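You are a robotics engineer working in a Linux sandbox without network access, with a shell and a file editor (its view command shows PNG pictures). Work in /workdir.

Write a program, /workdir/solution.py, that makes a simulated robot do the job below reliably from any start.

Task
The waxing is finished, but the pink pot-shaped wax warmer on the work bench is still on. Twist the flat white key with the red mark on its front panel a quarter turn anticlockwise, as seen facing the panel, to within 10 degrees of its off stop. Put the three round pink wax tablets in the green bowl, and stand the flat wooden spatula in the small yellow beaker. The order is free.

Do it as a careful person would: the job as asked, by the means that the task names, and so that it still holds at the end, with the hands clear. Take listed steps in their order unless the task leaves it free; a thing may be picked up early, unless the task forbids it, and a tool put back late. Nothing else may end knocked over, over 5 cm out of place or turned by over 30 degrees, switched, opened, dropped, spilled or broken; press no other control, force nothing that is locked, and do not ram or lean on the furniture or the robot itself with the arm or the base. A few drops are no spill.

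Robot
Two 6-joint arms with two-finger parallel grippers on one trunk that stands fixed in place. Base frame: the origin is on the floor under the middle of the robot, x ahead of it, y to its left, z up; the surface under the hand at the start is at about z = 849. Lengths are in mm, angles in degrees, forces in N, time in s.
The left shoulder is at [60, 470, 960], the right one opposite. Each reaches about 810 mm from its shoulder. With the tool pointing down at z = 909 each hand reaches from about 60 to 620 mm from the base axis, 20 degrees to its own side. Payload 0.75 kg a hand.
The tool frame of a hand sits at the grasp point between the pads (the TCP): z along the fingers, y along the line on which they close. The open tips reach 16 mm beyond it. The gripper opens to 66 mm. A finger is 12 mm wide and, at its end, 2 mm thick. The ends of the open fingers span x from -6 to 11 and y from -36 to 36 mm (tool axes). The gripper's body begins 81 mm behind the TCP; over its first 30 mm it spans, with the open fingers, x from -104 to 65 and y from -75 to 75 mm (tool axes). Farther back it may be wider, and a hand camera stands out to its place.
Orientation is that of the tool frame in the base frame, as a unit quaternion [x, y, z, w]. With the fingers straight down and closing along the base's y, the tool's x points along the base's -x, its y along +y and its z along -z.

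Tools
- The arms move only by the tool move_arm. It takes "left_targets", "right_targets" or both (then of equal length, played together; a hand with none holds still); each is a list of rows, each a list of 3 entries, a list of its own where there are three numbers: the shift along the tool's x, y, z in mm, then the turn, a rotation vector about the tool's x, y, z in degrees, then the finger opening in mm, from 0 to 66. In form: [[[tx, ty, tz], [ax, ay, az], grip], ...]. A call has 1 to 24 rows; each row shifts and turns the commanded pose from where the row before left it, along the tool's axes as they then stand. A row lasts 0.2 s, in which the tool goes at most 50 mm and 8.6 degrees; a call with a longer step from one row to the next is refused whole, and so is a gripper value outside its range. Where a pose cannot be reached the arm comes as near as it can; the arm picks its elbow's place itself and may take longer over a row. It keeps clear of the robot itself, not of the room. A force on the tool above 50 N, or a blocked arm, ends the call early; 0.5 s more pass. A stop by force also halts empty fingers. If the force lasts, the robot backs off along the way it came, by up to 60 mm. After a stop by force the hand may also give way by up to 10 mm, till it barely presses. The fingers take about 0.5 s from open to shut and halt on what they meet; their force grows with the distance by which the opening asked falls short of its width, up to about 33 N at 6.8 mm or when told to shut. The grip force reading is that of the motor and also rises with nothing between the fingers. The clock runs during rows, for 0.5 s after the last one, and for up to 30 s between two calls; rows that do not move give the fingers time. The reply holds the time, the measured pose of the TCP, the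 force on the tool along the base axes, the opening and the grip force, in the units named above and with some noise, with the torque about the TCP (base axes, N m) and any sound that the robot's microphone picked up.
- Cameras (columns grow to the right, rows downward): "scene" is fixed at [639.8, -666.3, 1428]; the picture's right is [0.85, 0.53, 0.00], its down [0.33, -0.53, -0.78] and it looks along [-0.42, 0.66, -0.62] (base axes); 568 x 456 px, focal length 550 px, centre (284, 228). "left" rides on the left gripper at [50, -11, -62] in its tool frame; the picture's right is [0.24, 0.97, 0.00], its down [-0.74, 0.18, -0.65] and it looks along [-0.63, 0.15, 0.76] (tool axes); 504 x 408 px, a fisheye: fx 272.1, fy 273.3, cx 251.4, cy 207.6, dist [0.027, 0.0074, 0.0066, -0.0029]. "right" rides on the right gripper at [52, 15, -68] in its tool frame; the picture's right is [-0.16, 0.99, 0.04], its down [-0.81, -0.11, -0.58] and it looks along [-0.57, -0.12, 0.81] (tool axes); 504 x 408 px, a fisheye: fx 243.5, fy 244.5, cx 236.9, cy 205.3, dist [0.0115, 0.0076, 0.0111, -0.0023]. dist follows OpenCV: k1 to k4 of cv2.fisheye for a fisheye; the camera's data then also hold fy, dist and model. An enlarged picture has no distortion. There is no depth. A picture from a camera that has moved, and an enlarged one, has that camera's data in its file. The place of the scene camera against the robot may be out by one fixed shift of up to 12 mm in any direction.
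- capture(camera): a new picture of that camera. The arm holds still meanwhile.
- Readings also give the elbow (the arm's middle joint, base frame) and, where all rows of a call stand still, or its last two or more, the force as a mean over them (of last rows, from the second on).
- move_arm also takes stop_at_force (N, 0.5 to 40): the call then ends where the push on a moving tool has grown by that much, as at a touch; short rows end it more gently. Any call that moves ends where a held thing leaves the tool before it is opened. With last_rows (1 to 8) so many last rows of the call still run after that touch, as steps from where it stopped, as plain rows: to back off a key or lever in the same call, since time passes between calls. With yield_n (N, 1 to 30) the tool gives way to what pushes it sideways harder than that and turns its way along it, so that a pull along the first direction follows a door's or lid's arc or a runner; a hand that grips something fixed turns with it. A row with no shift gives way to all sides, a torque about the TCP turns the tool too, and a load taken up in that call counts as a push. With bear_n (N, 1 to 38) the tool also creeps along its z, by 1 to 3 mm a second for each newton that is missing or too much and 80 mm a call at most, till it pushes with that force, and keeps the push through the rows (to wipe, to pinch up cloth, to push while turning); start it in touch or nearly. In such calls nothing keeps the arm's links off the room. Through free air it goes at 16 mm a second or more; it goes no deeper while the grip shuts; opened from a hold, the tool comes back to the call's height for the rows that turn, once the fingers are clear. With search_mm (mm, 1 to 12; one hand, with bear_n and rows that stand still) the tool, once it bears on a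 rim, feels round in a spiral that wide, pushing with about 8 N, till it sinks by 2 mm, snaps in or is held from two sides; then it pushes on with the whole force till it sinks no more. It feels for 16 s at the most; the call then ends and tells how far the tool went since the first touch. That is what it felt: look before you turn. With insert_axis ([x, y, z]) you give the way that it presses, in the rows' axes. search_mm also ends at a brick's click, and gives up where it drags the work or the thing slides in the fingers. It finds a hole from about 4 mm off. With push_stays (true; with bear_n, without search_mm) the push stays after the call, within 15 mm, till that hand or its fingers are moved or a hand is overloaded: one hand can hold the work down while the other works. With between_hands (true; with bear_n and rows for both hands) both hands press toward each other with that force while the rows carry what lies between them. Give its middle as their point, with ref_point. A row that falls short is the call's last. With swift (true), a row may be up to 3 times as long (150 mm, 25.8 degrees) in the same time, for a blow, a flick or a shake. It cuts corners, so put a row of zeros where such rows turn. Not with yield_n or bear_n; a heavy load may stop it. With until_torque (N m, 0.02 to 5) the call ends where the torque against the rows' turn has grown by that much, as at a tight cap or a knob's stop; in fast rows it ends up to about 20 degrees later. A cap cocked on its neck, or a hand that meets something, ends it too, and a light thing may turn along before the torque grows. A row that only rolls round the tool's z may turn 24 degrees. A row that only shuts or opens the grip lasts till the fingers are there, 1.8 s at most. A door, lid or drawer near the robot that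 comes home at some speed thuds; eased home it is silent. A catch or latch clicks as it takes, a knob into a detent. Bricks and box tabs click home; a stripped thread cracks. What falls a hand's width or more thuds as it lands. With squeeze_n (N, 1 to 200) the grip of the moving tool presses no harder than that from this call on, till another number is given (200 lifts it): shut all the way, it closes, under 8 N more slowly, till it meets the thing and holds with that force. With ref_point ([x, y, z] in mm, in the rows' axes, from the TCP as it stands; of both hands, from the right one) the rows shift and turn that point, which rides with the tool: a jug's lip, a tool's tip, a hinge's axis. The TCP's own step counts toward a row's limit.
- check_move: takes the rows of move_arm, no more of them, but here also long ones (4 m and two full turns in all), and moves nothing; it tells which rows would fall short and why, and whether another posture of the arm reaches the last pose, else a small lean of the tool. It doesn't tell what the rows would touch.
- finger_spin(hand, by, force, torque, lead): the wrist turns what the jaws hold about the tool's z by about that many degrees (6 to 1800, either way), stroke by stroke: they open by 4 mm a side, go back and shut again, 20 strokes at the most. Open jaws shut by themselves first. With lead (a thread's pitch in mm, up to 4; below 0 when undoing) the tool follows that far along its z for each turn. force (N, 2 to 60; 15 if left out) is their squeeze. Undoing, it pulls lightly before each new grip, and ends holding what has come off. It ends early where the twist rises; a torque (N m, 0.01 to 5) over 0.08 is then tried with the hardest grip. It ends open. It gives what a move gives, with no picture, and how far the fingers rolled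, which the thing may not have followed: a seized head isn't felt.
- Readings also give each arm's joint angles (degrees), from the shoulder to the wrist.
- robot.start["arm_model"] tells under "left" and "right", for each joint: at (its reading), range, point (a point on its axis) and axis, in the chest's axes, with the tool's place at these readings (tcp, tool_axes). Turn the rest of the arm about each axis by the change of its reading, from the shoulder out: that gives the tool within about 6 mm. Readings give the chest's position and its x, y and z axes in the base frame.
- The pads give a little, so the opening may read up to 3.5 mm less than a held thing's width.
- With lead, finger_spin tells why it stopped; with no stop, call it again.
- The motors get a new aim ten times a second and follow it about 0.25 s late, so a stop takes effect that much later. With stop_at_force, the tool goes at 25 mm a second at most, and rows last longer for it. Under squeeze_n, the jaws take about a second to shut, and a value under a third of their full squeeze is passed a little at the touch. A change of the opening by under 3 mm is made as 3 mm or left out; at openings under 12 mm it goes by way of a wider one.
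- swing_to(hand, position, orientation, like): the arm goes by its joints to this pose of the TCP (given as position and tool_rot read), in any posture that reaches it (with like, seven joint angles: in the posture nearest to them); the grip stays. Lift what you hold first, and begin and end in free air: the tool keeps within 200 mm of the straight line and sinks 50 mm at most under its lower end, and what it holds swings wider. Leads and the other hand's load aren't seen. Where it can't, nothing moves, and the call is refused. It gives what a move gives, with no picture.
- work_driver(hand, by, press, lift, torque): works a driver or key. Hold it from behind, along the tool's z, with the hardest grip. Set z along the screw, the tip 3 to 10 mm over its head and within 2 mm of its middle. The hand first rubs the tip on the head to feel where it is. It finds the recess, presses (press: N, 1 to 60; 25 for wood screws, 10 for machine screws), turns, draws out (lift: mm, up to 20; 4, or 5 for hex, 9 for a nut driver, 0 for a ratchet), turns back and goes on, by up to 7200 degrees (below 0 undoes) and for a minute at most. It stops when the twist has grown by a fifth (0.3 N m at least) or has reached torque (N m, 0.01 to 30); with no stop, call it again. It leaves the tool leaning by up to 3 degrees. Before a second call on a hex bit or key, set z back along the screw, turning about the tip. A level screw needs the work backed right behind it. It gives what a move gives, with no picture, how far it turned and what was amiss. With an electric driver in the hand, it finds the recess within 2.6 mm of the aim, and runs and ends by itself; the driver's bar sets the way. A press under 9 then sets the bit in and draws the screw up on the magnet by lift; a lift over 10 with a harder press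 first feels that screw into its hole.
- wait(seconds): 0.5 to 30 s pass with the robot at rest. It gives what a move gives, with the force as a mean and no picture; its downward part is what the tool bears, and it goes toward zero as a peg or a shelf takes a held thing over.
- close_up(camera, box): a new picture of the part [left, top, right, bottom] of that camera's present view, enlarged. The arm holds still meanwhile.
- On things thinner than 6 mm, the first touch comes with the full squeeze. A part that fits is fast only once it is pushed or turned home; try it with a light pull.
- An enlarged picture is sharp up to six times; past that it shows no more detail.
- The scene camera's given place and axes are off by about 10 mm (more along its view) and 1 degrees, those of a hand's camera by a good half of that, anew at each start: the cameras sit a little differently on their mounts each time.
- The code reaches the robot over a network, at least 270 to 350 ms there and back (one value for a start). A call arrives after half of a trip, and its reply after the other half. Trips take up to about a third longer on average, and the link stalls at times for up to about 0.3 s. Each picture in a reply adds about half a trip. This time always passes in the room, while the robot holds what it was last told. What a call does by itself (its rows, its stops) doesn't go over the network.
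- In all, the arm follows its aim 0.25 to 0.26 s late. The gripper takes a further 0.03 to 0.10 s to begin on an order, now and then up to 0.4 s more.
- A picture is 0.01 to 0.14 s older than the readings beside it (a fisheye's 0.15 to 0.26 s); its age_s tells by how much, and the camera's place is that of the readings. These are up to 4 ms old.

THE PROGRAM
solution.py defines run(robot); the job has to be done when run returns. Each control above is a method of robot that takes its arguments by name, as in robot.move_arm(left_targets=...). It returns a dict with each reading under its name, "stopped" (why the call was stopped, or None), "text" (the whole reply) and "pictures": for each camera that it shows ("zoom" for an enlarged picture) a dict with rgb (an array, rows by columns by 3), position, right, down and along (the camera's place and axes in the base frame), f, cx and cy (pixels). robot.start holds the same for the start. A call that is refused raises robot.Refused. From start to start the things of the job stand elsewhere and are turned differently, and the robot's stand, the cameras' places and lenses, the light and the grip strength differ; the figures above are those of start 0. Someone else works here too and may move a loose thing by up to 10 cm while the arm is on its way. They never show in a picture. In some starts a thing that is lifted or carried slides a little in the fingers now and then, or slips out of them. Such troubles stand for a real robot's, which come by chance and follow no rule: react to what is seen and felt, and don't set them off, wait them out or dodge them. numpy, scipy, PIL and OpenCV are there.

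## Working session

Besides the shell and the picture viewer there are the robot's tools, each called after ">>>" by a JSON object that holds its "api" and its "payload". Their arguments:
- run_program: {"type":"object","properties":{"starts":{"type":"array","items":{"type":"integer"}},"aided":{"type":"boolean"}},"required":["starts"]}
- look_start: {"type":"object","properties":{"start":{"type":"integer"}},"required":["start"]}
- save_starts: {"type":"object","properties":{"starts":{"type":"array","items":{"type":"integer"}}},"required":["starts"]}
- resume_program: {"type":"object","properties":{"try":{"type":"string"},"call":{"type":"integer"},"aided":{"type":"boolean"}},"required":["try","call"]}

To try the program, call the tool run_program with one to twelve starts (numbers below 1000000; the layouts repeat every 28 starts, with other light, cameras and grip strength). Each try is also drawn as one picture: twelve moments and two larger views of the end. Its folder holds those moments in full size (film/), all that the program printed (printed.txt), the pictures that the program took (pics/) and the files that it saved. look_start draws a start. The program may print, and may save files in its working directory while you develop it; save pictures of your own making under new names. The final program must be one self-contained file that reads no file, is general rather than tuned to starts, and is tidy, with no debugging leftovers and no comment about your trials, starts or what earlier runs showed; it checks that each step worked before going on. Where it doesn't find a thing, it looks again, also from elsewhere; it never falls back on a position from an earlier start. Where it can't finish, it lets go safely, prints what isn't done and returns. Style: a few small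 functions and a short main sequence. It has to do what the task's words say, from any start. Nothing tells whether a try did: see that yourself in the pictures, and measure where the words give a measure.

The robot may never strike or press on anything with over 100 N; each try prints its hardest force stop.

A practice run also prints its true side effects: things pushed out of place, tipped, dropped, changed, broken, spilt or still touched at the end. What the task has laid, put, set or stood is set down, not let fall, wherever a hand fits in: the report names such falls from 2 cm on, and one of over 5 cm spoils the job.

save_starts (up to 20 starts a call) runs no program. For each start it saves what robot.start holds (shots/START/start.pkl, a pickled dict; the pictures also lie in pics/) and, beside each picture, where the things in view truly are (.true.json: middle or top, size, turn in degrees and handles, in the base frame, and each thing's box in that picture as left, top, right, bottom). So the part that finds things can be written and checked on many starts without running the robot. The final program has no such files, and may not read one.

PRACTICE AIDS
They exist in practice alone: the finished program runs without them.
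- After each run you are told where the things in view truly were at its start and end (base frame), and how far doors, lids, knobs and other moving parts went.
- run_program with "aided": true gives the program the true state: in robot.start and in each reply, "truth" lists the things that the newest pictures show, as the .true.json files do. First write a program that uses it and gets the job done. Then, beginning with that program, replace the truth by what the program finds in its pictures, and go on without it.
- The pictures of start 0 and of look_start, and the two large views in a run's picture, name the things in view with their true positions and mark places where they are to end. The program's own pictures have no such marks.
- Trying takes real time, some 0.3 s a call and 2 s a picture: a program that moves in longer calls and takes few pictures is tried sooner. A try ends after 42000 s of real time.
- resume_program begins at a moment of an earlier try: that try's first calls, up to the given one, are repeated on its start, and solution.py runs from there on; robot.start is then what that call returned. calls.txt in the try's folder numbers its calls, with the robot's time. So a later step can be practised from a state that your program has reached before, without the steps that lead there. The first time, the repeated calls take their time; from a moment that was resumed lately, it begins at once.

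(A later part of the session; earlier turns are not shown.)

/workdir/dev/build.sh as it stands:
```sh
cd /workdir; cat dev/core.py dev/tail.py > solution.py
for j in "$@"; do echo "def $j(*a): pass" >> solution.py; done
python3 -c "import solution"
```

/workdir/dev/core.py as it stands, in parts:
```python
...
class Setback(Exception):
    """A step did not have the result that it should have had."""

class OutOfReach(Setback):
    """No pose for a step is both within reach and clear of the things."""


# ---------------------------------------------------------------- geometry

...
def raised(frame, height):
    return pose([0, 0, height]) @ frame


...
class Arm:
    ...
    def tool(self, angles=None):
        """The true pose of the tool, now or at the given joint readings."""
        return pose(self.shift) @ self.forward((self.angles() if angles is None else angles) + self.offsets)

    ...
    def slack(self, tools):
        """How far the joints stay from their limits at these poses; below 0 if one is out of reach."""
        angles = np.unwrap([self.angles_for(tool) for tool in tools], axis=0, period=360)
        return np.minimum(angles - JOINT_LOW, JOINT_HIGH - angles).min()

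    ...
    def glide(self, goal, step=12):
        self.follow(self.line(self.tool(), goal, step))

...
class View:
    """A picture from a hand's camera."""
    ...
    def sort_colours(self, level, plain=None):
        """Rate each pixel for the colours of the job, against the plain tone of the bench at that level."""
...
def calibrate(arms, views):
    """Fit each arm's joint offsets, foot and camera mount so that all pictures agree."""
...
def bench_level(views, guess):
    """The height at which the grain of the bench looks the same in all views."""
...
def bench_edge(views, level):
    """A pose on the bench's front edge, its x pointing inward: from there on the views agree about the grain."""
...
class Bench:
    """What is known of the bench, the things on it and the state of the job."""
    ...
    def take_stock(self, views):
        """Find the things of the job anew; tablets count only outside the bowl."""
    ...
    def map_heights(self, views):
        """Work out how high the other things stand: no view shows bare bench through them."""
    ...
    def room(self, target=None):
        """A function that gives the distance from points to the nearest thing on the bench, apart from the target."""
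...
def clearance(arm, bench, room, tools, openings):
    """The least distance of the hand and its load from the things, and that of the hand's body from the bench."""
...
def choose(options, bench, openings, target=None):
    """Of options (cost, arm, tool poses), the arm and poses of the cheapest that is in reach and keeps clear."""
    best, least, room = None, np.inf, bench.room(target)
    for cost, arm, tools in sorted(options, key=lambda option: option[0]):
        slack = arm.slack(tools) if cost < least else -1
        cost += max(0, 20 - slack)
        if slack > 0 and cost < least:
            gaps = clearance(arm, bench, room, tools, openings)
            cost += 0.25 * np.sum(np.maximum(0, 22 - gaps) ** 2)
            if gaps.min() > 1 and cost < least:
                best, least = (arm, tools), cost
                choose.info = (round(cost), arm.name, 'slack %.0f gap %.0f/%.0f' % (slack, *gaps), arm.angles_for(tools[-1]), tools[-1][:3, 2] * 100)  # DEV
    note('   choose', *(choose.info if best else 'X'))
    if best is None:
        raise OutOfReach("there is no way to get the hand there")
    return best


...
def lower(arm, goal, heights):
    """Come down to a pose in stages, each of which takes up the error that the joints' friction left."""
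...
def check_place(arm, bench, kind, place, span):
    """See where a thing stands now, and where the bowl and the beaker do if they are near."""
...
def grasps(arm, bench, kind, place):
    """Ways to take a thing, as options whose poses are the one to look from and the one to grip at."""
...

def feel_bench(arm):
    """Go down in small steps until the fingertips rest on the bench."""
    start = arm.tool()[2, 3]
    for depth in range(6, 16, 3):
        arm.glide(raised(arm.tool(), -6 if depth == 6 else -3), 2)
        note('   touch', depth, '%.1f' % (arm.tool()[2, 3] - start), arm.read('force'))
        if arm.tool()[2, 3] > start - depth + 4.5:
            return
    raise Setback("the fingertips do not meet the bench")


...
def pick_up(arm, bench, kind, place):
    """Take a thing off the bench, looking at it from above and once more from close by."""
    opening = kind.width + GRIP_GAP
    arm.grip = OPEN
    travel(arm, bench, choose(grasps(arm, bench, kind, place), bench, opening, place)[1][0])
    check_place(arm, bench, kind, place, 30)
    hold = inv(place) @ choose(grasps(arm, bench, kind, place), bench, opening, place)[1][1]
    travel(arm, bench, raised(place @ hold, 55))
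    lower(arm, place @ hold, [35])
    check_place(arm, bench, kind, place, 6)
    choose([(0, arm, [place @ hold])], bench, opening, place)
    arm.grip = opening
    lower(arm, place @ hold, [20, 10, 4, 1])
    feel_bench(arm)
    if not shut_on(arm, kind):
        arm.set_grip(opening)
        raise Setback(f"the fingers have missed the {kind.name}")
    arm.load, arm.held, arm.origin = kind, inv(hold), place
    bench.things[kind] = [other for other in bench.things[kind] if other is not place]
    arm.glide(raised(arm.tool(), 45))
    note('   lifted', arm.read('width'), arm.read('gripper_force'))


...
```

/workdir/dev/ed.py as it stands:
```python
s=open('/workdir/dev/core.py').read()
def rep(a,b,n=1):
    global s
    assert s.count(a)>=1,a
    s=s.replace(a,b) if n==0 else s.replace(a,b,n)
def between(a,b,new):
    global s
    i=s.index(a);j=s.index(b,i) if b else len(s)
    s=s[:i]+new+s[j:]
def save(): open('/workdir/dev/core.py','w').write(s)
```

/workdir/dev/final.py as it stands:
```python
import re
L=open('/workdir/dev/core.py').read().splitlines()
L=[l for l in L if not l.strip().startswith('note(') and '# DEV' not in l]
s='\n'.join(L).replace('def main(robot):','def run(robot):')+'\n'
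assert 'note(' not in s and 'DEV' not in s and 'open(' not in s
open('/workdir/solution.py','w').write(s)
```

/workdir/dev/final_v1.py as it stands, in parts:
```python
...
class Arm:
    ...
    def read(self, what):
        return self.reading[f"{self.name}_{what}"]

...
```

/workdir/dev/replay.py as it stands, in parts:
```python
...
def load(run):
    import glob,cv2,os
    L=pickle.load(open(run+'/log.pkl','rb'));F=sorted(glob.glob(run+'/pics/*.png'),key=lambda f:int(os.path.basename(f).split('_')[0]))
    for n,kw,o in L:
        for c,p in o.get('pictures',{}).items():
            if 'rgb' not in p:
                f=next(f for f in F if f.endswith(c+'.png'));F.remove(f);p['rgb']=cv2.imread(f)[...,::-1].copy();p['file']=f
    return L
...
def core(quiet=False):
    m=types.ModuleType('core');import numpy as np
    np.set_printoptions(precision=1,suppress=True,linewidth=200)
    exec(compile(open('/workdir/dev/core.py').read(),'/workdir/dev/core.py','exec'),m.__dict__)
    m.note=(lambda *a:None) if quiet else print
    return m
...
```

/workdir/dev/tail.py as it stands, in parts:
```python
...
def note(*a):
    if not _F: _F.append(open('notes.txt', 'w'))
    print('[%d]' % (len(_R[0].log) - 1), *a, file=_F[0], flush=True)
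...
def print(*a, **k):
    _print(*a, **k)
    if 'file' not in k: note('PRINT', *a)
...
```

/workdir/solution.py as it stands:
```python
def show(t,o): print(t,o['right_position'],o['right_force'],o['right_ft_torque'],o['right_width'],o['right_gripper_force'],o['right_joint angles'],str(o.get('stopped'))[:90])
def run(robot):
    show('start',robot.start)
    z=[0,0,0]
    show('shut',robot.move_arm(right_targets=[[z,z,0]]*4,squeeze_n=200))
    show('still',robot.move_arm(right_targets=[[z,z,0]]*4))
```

```bash
cd /workdir; cp dev/final_v1.py solution.py; cat > dev/t27.py <<'E'
import re,glob,pickle,numpy as np
R=[]
for f in sorted(glob.glob('runs/01[2-7]*/notes.txt')):
    log=pickle.load(open(f.replace('notes.txt','log.pkl'),'rb'));L=open(f).read().splitlines()
    for i,l in enumerate(L):
        if ' touch 6' in l:
            c=int(l[1:l.index(']')]);n=1
            while 'touch' in L[i+n]:n+=1
            a=[k for k in log[c][1] if 'targets' in k][0].split('_')[0]
            P=np.array([log[k][2][a+'_position'] for k in range(c-1,c+n+1)]);F=np.array([log[k][2][a+'_force'] for k in range(c-1,c+n+1)])
            r=np.hypot(P[0,0]-60,abs(P[0,1]-(470 if a=='left' else -470)))
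            for k in range(n+1): R.append((r,k,n,P[k,2]-P[n,2],F[k,2],F[k,2]-F[0,2],np.linalg.norm(F[k]),np.linalg.norm(F[-1])))
R=np.array(R)
for lo,hi in((250,320),(320,360),(360,400),(400,450),(450,520),(520,700)):
    S=R[(R[:,0]>=lo)&(R[:,0]<hi)]
    if not len(S):continue
    air=S[S[:,3]>0.6];end=S[S[:,1]==S[:,2]];pre=S[(S[:,1]==S[:,2]-1)&(S[:,3]<=0.6)&(S[:,1]>0)];st=S[S[:,1]==0]
    p=lambda v:np.percentile(v,[0,50,100]).round(1)
    print(lo,hi,len(end),'air fz',p(air[:,4]),'| touching, one step before end',p(pre[:,4]),'| end fz',p(end[:,4]),'|F|',p(end[:,6]),'| descent',p(st[:,3]))
E
python3 dev/t27.py
```

```text
Traceback (most recent call last):
  File "/workdir/dev/t27.py", line 19, in <module>
    print(lo,hi,len(end),'air fz',p(air[:,4]),'| touching, one step before end',p(pre[:,4]),'| end fz',p(end[:,4]),'|F|',p(end[:,6]),'| descent',p(st[:,3]))
                                                                                ~^^^^^^^^^^
  File "/workdir/dev/t27.py", line 18, in <lambda>
    p=lambda v:np.percentile(v,[0,50,100]).round(1)
               ~~~~~~~~~~~~~^^^^^^^^^^^^^^
IndexError: index -1 is out of bounds for axis 0 with size 0
```

```bash
cd /workdir; sed -i 's/p=lambda v:np.percentile(v,\[0,50,100\]).round(1)/p=lambda v:np.percentile(v,[0,50,100]).round(1) if len(v) else ""/' dev/t27.py; python3 dev/t27.py 2>&1 | tail -8
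```

```text
250 320 3 air fz [6.5 6.5 6.5] | touching, one step before end  | end fz [24.7 35.1 45.5] |F| [24.9 36.2 46.8] | descent [0.2 0.3 1.4]
320 360 26 air fz [3.  6.4 7.5] | touching, one step before end [ 7.4 18.6 22.5] | end fz [19.4 25.8 31.8] |F| [19.7 26.  32.1] | descent [-0.1  2.2  6.2]
360 400 9 air fz [2.7 6.3 6.9] | touching, one step before end [13.9 16.  20.7] | end fz [14.8 20.9 28.3] |F| [15.4 21.  28.7] | descent [0.2 1.5 3.2]
400 450 36 air fz [2.7 6.  6.9] | touching, one step before end [ 7.  14.3 18.8] | end fz [ 9.8 18.4 21.8] |F| [10.4 19.6 22.4] | descent [-0.2  1.4  6.1]
450 520 62 air fz [0.4 5.4 7.4] | touching, one step before end [ 7.  13.1 17.2] | end fz [10.1 16.4 21.4] |F| [10.4 18.8 25.1] | descent [0.  1.9 5.5]
520 700 105 air fz [-4.2  3.9  6.8] | touching, one step before end [ 2.7 11.5 16.7] | end fz [ 0.9 13.5 19.3] |F| [ 8.4 18.8 35.6] | descent [-0.2  0.8  8.2]
```

```bash
cd /workdir/dev; cp core.py core_v8.py; cat > e38.py <<'E'
from ed import *
between('''def feel_bench(arm):
''','''    raise Setback("the fingertips do not meet the bench")
''','''def feel_bench(arm, goal):
    """Come down to a pose, on till the fingertips rest on the bench. A folded arm is stiff and takes finer steps."""
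    step = np.clip((norm(goal[:2, 3] - arm.shoulder[:2]) / 280) ** 2, 1, 3)
    lower(arm, goal, [20, 10, 7 - step, 7 - 2 * step])
    start, friction = arm.tool()[2, 3], np.clip(arm.read("force")[2], 7, 15)
    for depth in np.arange(step, 16, step):
        arm.glide(raised(arm.tool(), -step), 2)
        note('   touch', '%.1f %.1f' % (depth, arm.tool()[2, 3] - start), arm.read('force'))
        if arm.tool()[2, 3] > start - depth + 4.5 or arm.read("force")[2] > friction + 6:
            return
''')
rep('''    lower(arm, place @ hold, [20, 10, 4, 1])
    feel_bench(arm)
''','''    feel_bench(arm, place @ hold)
''')
save()
E
python3 e38.py; sed -n '/^def feel_bench/,/^def shut_on/p' core.py | tail -6; sh build.sh
```

```text
        if arm.tool()[2, 3] > start - depth + 4.5 or arm.read("force")[2] > friction + 6:
            return
    raise Setback("the fingertips do not meet the bench")


def shut_on(arm, kind):
```

>>> {"api": "run_program", "payload": {"starts": [168,173]}}

```text
start 168: the program ran to its end; ended at 379 s after 218 calls; force stops 0; side effects: none; picture: runs/020_start168/film.png
truly, at the start (base frame, mm): wax warmer dial middle [563.0, -25.0, 893.0], turned to 90.0 degrees (shut 0.0, open 180.0); wax tablet middle [471.0, 92.0, 855.0], turned -49.0 degrees; mask bowl middle [355.0, 218.0, 876.0], turned -62.0 degrees; wax tablet middle [361.0, 26.0, 855.0], turned 124.0 degrees; wax tablet middle [380.0, -61.0, 855.0], turned -135.0 degrees; wooden spatula middle [337.0, -285.0, 850.0], turned -160.0 degrees; rinse beaker top [366.0, -368.0, 853.0], turned 180.0 degrees; lid middle [530.0, -233.0, 917.0], turned -125.0 degrees; rinse beaker middle [366.0, -368.0, 891.0], turned 180.0 degrees; bath salt jar middle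 [530.0, -233.0, 885.0], turned -125.0 degrees; face steamer switch middle [591.0, -211.0, 883.0], turned to -12.0 degrees (shut -12.0, open 12.0); uv steriliser start button middle [600.0, 137.0, 938.0], slid to -0.0 (shut 0.0, open 2.0); steamer mask middle [674.0, -215.0, 1012.0], turned -87.0 degrees; comb middle [495.0, 230.0, 850.0], turned -90.0 degrees; nail tip holder middle [528.0, -371.0, 859.0], turned -112.0 degrees; toothbrush middle [539.0, 217.0, 856.0], turned -90.0 degrees
truly, at the end (base frame, mm): wax warmer dial middle [574.0, -21.0, 893.0], turned to 0.0 degrees (shut 0.0, open 180.0); wax tablet middle [368.0, 202.0, 871.0], turned -19.0 degrees; mask bowl middle [355.0, 218.0, 876.0], turned -63.0 degrees; wax tablet middle [354.0, 215.0, 859.0], turned 139.0 degrees; wax tablet middle [337.0, 229.0, 868.0], turned -119.0 degrees; wooden spatula middle [384.0, -371.0, 917.0], turned -10.0 degrees; rinse beaker middle [366.0, -368.0, 891.0], turned -180.0 degrees; scaled tap aerator middle [510.0, 448.0, 855.0], turned -87.0 degrees; ultrasonic cleaner start button middle [562.0, 416.0, 907.0], slid to -0.0 (shut 0.0, open 2.0); nail tip holder middle [528.0, -371.0, 859.0], turned -112.0 degrees; mouth guard middle [518.0, 389.0, 855.0], turned -87.0 degrees; silver bracelet middle [507.0, 518.0, 854.0], turned -87.0 degrees; lid middle [530.0, -233.0, 917.0], turned -125.0 degrees; bath salt jar middle [530.0, -233.0, 885.0], turned -125.0 degrees; comb middle [495.0, 230.0, 850.0], turned -90.0 degrees; ultrasonic cleaner lid middle [643.0, 464.0, 965.0], turned to -0.0 degrees (shut 0.0, open 105.0)
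truly, parts that move: wax warmer dial turns from 0 (shut) to 180 (open) degrees: 90 at the start, -0 to 90 on the way, 0 at the end; face steamer switch turns from -12 (shut) to 12 (open) degrees: -12 at the start, -12 to -12 on the way, -12 at the end; uv steriliser start button slides from 0 (shut) to 2 (open) mm: -0 at the start, -0 to -0 on the way, -0 at the end; ultrasonic cleaner start button slides from 0 (shut) to 2 (open) mm: -0 at the start, -0 to -0 on the way, -0 at the end; ultrasonic cleaner lid turns from 0 (shut) to 105 (open) degrees: -0 at the start, -0 to -0 on the way, -0 at the end; uv steriliser lid turns from 0 (shut) to 105 (open) degrees: -0 at the start, -0 to -0 on the way, -0 at the end; nail lamp start button slides from 0 (shut) to 2 (open) mm: -0 at the start, -0 to -0 on the way, -0 at the end

start 173: the program ran to its end; ended at 434 s after 235 calls; force stops 0; side effects: none; picture: runs/020_start173/film.png
truly, at the start (base frame, mm): wax warmer dial middle [614.0, -70.0, 897.0], turned to 90.0 degrees (shut 0.0, open 180.0); wax tablet middle [445.0, 77.0, 859.0], turned -72.0 degrees; mask bowl middle [403.0, 191.0, 881.0], turned 111.0 degrees; wax tablet middle [377.0, -21.0, 859.0], turned 175.0 degrees; wax tablet middle [531.0, -45.0, 859.0], turned -105.0 degrees; wooden spatula middle [489.0, -213.0, 854.0], turned 32.0 degrees; rinse beaker top [419.0, -328.0, 857.0], turned 72.0 degrees; rinse beaker middle [419.0, -328.0, 895.0], turned 72.0 degrees; comb middle [541.0, 188.0, 855.0], turned -84.0 degrees; lid middle [590.0, -320.0, 921.0], turned -86.0 degrees; uv steriliser start button middle [643.0, 93.0, 942.0], slid to -0.0 (shut 0.0, open 2.0); toothbrush middle [582.0, 177.0, 860.0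], turned -84.0 degrees; bath salt jar middle [590.0, -320.0, 889.0], turned -86.0 degrees; face steamer switch middle [652.0, -255.0, 887.0], turned to -12.0 degrees (shut -12.0, open 12.0); mouth guard middle [548.0, 340.0, 859.0], turned -85.0 degrees
truly, at the end (base frame, mm): wax warmer dial middle [626.0, -67.0, 897.0], turned to 0.0 degrees (shut 0.0, open 180.0); wax tablet middle [403.0, 191.0, 863.0], turned -81.0 degrees; mask bowl middle [403.0, 191.0, 881.0], turned 111.0 degrees; wax tablet middle [386.0, 204.0, 873.0], turned -157.0 degrees; wax tablet middle [419.0, 176.0, 873.0], turned -97.0 degrees; wooden spatula middle [437.0, -333.0, 921.0], turned -12.0 degrees; rinse beaker middle [419.0, -328.0, 895.0], turned 72.0 degrees; silver bracelet middle [530.0, 469.0, 858.0], turned -85.0 degrees; scaled tap aerator middle [537.0, 399.0, 859.0], turned -85.0 degrees; ultrasonic cleaner start button middle [591.0, 369.0, 911.0], slid to -0.0 (shut 0.0, open 2.0); mouth guard middle [548.0, 340.0, 859.0], turned -85.0 degrees; lid middle [590.0, -320.0, 921.0], turned -86.0 degrees; bath salt jar middle [590.0, -320.0, 889.0], turned -86.0 degrees; ultrasonic cleaner lid middle [669.0, 422.0, 969.0], turned to -0.0 degrees (shut 0.0, open 105.0); nail tip holder middle [616.0, -437.0, 864.0], turned -85.0 degrees; comb middle [541.0, 188.0, 855.0], turned -84.0 degrees
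truly, parts that move: wax warmer dial turns from 0 (shut) to 180 (open) degrees: 90 at the start, -0 to 90.1 on the way, 0 at the end; uv steriliser start button slides from 0 (shut) to 2 (open) mm: -0 at the start, -0 to -0 on the way, -0 at the end; face steamer switch turns from -12 (shut) to 12 (open) degrees: -12 at the start, -12 to -12 on the way, -12 at the end; ultrasonic cleaner lid turns from 0 (shut) to 105 (open) degrees: -0 at the start, -0 to -0 on the way, -0 at the end; ultrasonic cleaner start button slides from 0 (shut) to 2 (open) mm: -0 at the start, -0 to -0 on the way, -0 at the end; uv steriliser lid turns from 0 (shut) to 105 (open) degrees: -0 at the start, -0 to -0 on the way, -0 at the end; nail lamp start button slides from 0 (shut) to 2 (open) mm: -0 at the start, -0 to -0 on the way, -0 at the end
```

```bash
cd /workdir; grep -h "width\|touch" runs/020_start168/notes.txt | cut -c1-70; grep -B5 -A3 "PRINT" runs/020_start173/notes.txt | cut -c1-110
```

```text
[65]    touch 3.0 -2.2 [-3.0, 2.5, 4.6]
[66]    touch 6.0 -2.2 [-6.3, 9.4, 7.8]
[67]    touch 9.0 -2.3 [4.7, -5.7, 15.8]
[68]    width 37.6 14.2 [7.9, -10.8, 18.2] 864.5850389662547
[97]    touch 3.0 0.0 [3.5, -3.1, 10.7]
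[98]    touch 6.0 0.0 [7.8, -11.0, 14.9]
[99]    width 37.2 12.9 [-4.1, 6.1, 9.3] 866.864401663496
[128]    touch 3.0 -0.9 [-9.7, 7.7, 1.6]
[129]    touch 6.0 -1.7 [0.7, -2.0, 4.5]
[130]    touch 9.0 -3.0 [4.2, -4.1, 8.2]
[131]    width 37.6 13.9 [-7.1, 6.4, 5.7] 864.6734287698301
[163]    width 8.8 21.5
[187]    touch 1.0 -0.9 [1.3, -0.5, 7.9]
[188]    touch 2.0 -1.5 [1.2, 0.8, 7.3]
[189]    touch 3.0 -2.4 [1.4, 0.0, 7.4]
[190]    touch 4.0 -3.1 [-0.2, 1.3, 7.3]
[191]    touch 5.0 -4.4 [0.5, 1.7, 7.7]
[192]    touch 6.0 -4.9 [-0.4, 1.2, 7.8]
[193]    touch 7.0 -5.5 [-3.6, -0.9, 15.0]
[194]    width 16.8 30.0 [-1.1, -1.5, 11.5] 866.8940515376702
```

```bash
cd /workdir; python3 -c "
import cv2
im=cv2.imread('runs/018_start173/film.png')[:600];cv2.imwrite('view/k.png',im)"; sed 's/.* s move_arm/./; s/.* s capture/C/; s/.* s close_up/Z/' runs/018_start173/calls.txt | tr -d '\n'; echo; ls runs/018_start173/pics/*.png | tail -n +20 | xargs -n1 basename | sed 's/.png//; s/_left/L/; s/_right/R/' | tr '\n' ' '
```

```text
....C..C..C..C..C..C..C..C...C..C..C..C..C..C..C..C...C...C..........C..C......C.....C..C...C.........C......C.....C...C...C...................C...C.........C......C.....C.....Z..Z............Z..Z...C...C...C..C..C..C...C..C..C..C...C...C...C..C..C..C...C..C..C..C...C...C.........C.........C.......C.
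070L 075L 088L 092L 100L 107L 111L 115L 127L 135L 141L 146R 151R 174L 178L 189L 197L 203L 210_zoom 213_zoom 228_zoom 231_zoom 235R 240R 244R 247R 251R 254R 258L 261L 265L 268L 273R 277R 281R 284R 288R 291R 295L 298L 302L 305L 309R 314R 324R 335R 343R 
```

View /workdir/view/k.png

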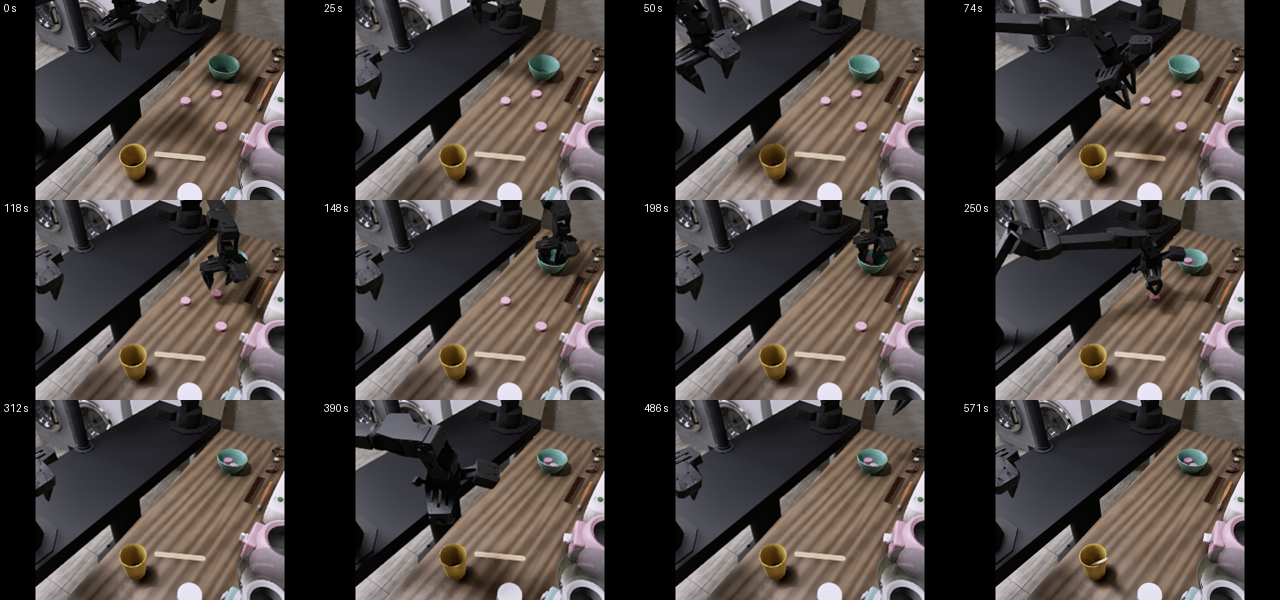

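```bash
cd /workdir; grep -A9 "stand_spatula" runs/020_start173/notes.txt | cut -c1-110; cat > dev/t28.py <<'E'
import sys;sys.path.insert(0,'/workdir/dev')
from t16 import *
import json,cv2
m=core(True);run='/workdir/runs/018_start173'
R=types.SimpleNamespace(start=pickle.load(open('/workdir/runs/020_start173/log.pkl','rb'))[0][2])
arms=[m.Arm(R,n) for n in('left','right')]
def view(a,f):
    p=json.load(open(f[:-3]+'json'));p['rgb']=cv2.imread(f)[...,::-1].copy();return m.View(a,p)
S=[view(a,f) for a in arms for f in sorted(glob.glob(run+'/pics/*_%s.png'%a.name))[1:9]]
m.calibrate(arms,S);b=m.Bench();b.level=m.bench_level(S,849);b.edge=m.bench_edge(S,b.level);b.take_stock([v.sort_colours(b.level) for v in S]);b.map_heights(S)
m.note=print;a=arms[1];p=b.the(m.SPATULA);print(b.the(m.BEAKER)[:3,3]);m.choose(m.grasps(a,b,m.SPATULA,p),b,33,p)
for n in(235,240):
    a.look=lambda:view(a,run+'/pics/%d_right.png'%n);m.check_place(a,b,m.SPATULA,p,30 if n==235 else 6)
    if n==235: hold=np.linalg.inv(p)@m.choose(m.grasps(a,b,m.SPATULA,p),b,33,p)[1][1]
print(a.slack([p@hold]),m.clearance(a,b,b.room(p),[p@hold],33))
E
python3 dev/t28.py
```

```text
[198] stand_spatula
[198]    choose 104 right slack 19 gap 3/68 [30.1 60.2 38.2  1.5 83.6 -1.3] [   0.    0. -100.]
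[198]    choose 104 right slack 19 gap 3/68 [30.1 60.2 38.2  1.5 83.6 -1.3] [   0.    0. -100.]
[202]    find beaker 0.62 [ 426.  -323.4  853.5] 0.0
[202]    find spatula 1.00 [ 491.8 -210.   853.5] 32.2
[202]    choose 106 right slack 19 gap 3/68 [30.1 60.2 38.1  1.5 83.6 -1.6] [   0.    0. -100.]
[204]    lower [35] [1.6 1.  3.9] [4.3, 1.5, 4.9]
[206]    find beaker 0.19 [ 509.8 -257.5  853.5] 0.0
[206]    find spatula 0.95 [ 492.5 -209.3  853.5] 31.5
[206]    choose 98 right slack 18 gap 2/68 [30.1 60.5 37.5  1.5 83.8 -1. ] [   0.    0. -100.]
[ 423.2 -325.5  854.1]
   choose 104 right slack 19 gap 3/68 [30.2 60.2 38.1  1.4 83.5 -1.4] [   0.    0. -100.]
   find beaker 0.65 [ 426.5 -322.8  854.1] 0.0
   find spatula 1.00 [ 491.6 -210.2  854.1] 32.1
   choose 103 right slack 19 gap 3/68 [30.1 60.2 38.1  1.4 83.5 -1.5] [   0.    0. -100.]
   find beaker 0.19 [ 509.3 -258.   854.1] 0.0
   find spatula 0.96 [ 495.  -208.9  854.1] 31.7
17.701492125744693 [ 0.3 67.7]
```

```bash
cd /workdir/dev; cat > e39.py <<'E'
from ed import *
rep('''    choose([(0, arm, [place @ hold])], bench, opening, place)
''','''    if clearance(arm, bench, bench.room(place), [place @ hold], opening).min() < -2:
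        raise Setback(f"something has come in the way of the {kind.name}")
''')
rep('''class OutOfReach(Setback):
    """No pose for a step is both within reach and clear of the things."""


''','')
rep('''raise OutOfReach("there is no way''','''raise Setback("there is no way''')
save()
E
python3 e39.py; grep -c OutOfReach core.py; python3 final.py; cd ..; python3 -c "import solution"; awk 'length>120' solution.py | wc -l; cp solution.py dev/final_v2.py; sed -n '/^def feel_bench/,/^def let_go/p' solution.py
```

```text
0
0
def feel_bench(arm, goal):
    """Come down to a pose, on till the fingertips rest on the bench. A folded arm is stiff and takes finer steps."""
    step = np.clip((norm(goal[:2, 3] - arm.shoulder[:2]) / 280) ** 2, 1, 3)
    lower(arm, goal, [20, 10, 7 - step, 7 - 2 * step])
    start, friction = arm.tool()[2, 3], np.clip(arm.read("force")[2], 7, 15)
    for depth in np.arange(step, 16, step):
        arm.glide(raised(arm.tool(), -step), 2)
        if arm.tool()[2, 3] > start - depth + 4.5 or arm.read("force")[2] > friction + 6:
            return
    raise Setback("the fingertips do not meet the bench")


def shut_on(arm, kind):
    """Shut the fingers, easing off the bench as long as their tips stick on it; tell whether they hold the thing."""
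    for _ in range(4):
        excess = arm.set_grip(0, rows=4, squeeze_n=200 if kind is SPATULA else 15) - kind.width
        if excess < 3:
            return excess > -9
        arm.glide(raised(arm.tool(), 3), 2)
    return False


def pick_up(arm, bench, kind, place):
    """Take a thing off the bench, looking at it from above and once more from close by."""
    opening = kind.width + GRIP_GAP
    arm.grip = OPEN
    travel(arm, bench, choose(grasps(arm, bench, kind, place), bench, opening, place)[1][0])
    check_place(arm, bench, kind, place, 30)
    hold = inv(place) @ choose(grasps(arm, bench, kind, place), bench, opening, place)[1][1]
    travel(arm, bench, raised(place @ hold, 55))
    lower(arm, place @ hold, [35])
    check_place(arm, bench, kind, place, 6)
    if clearance(arm, bench, bench.room(place), [place @ hold], opening).min() < -2:
        raise Setback(f"something has come in the way of the {kind.name}")
    arm.grip = opening
    feel_bench(arm, place @ hold)
    if not shut_on(arm, kind):
        arm.set_grip(opening)
        raise Setback(f"the fingers have missed the {kind.name}")
    arm.load, arm.held, arm.origin = kind, inv(hold), place
    bench.things[kind] = [other for other in bench.things[kind] if other is not place]
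    arm.glide(raised(arm.tool(), 45))


def let_go(arm):
```

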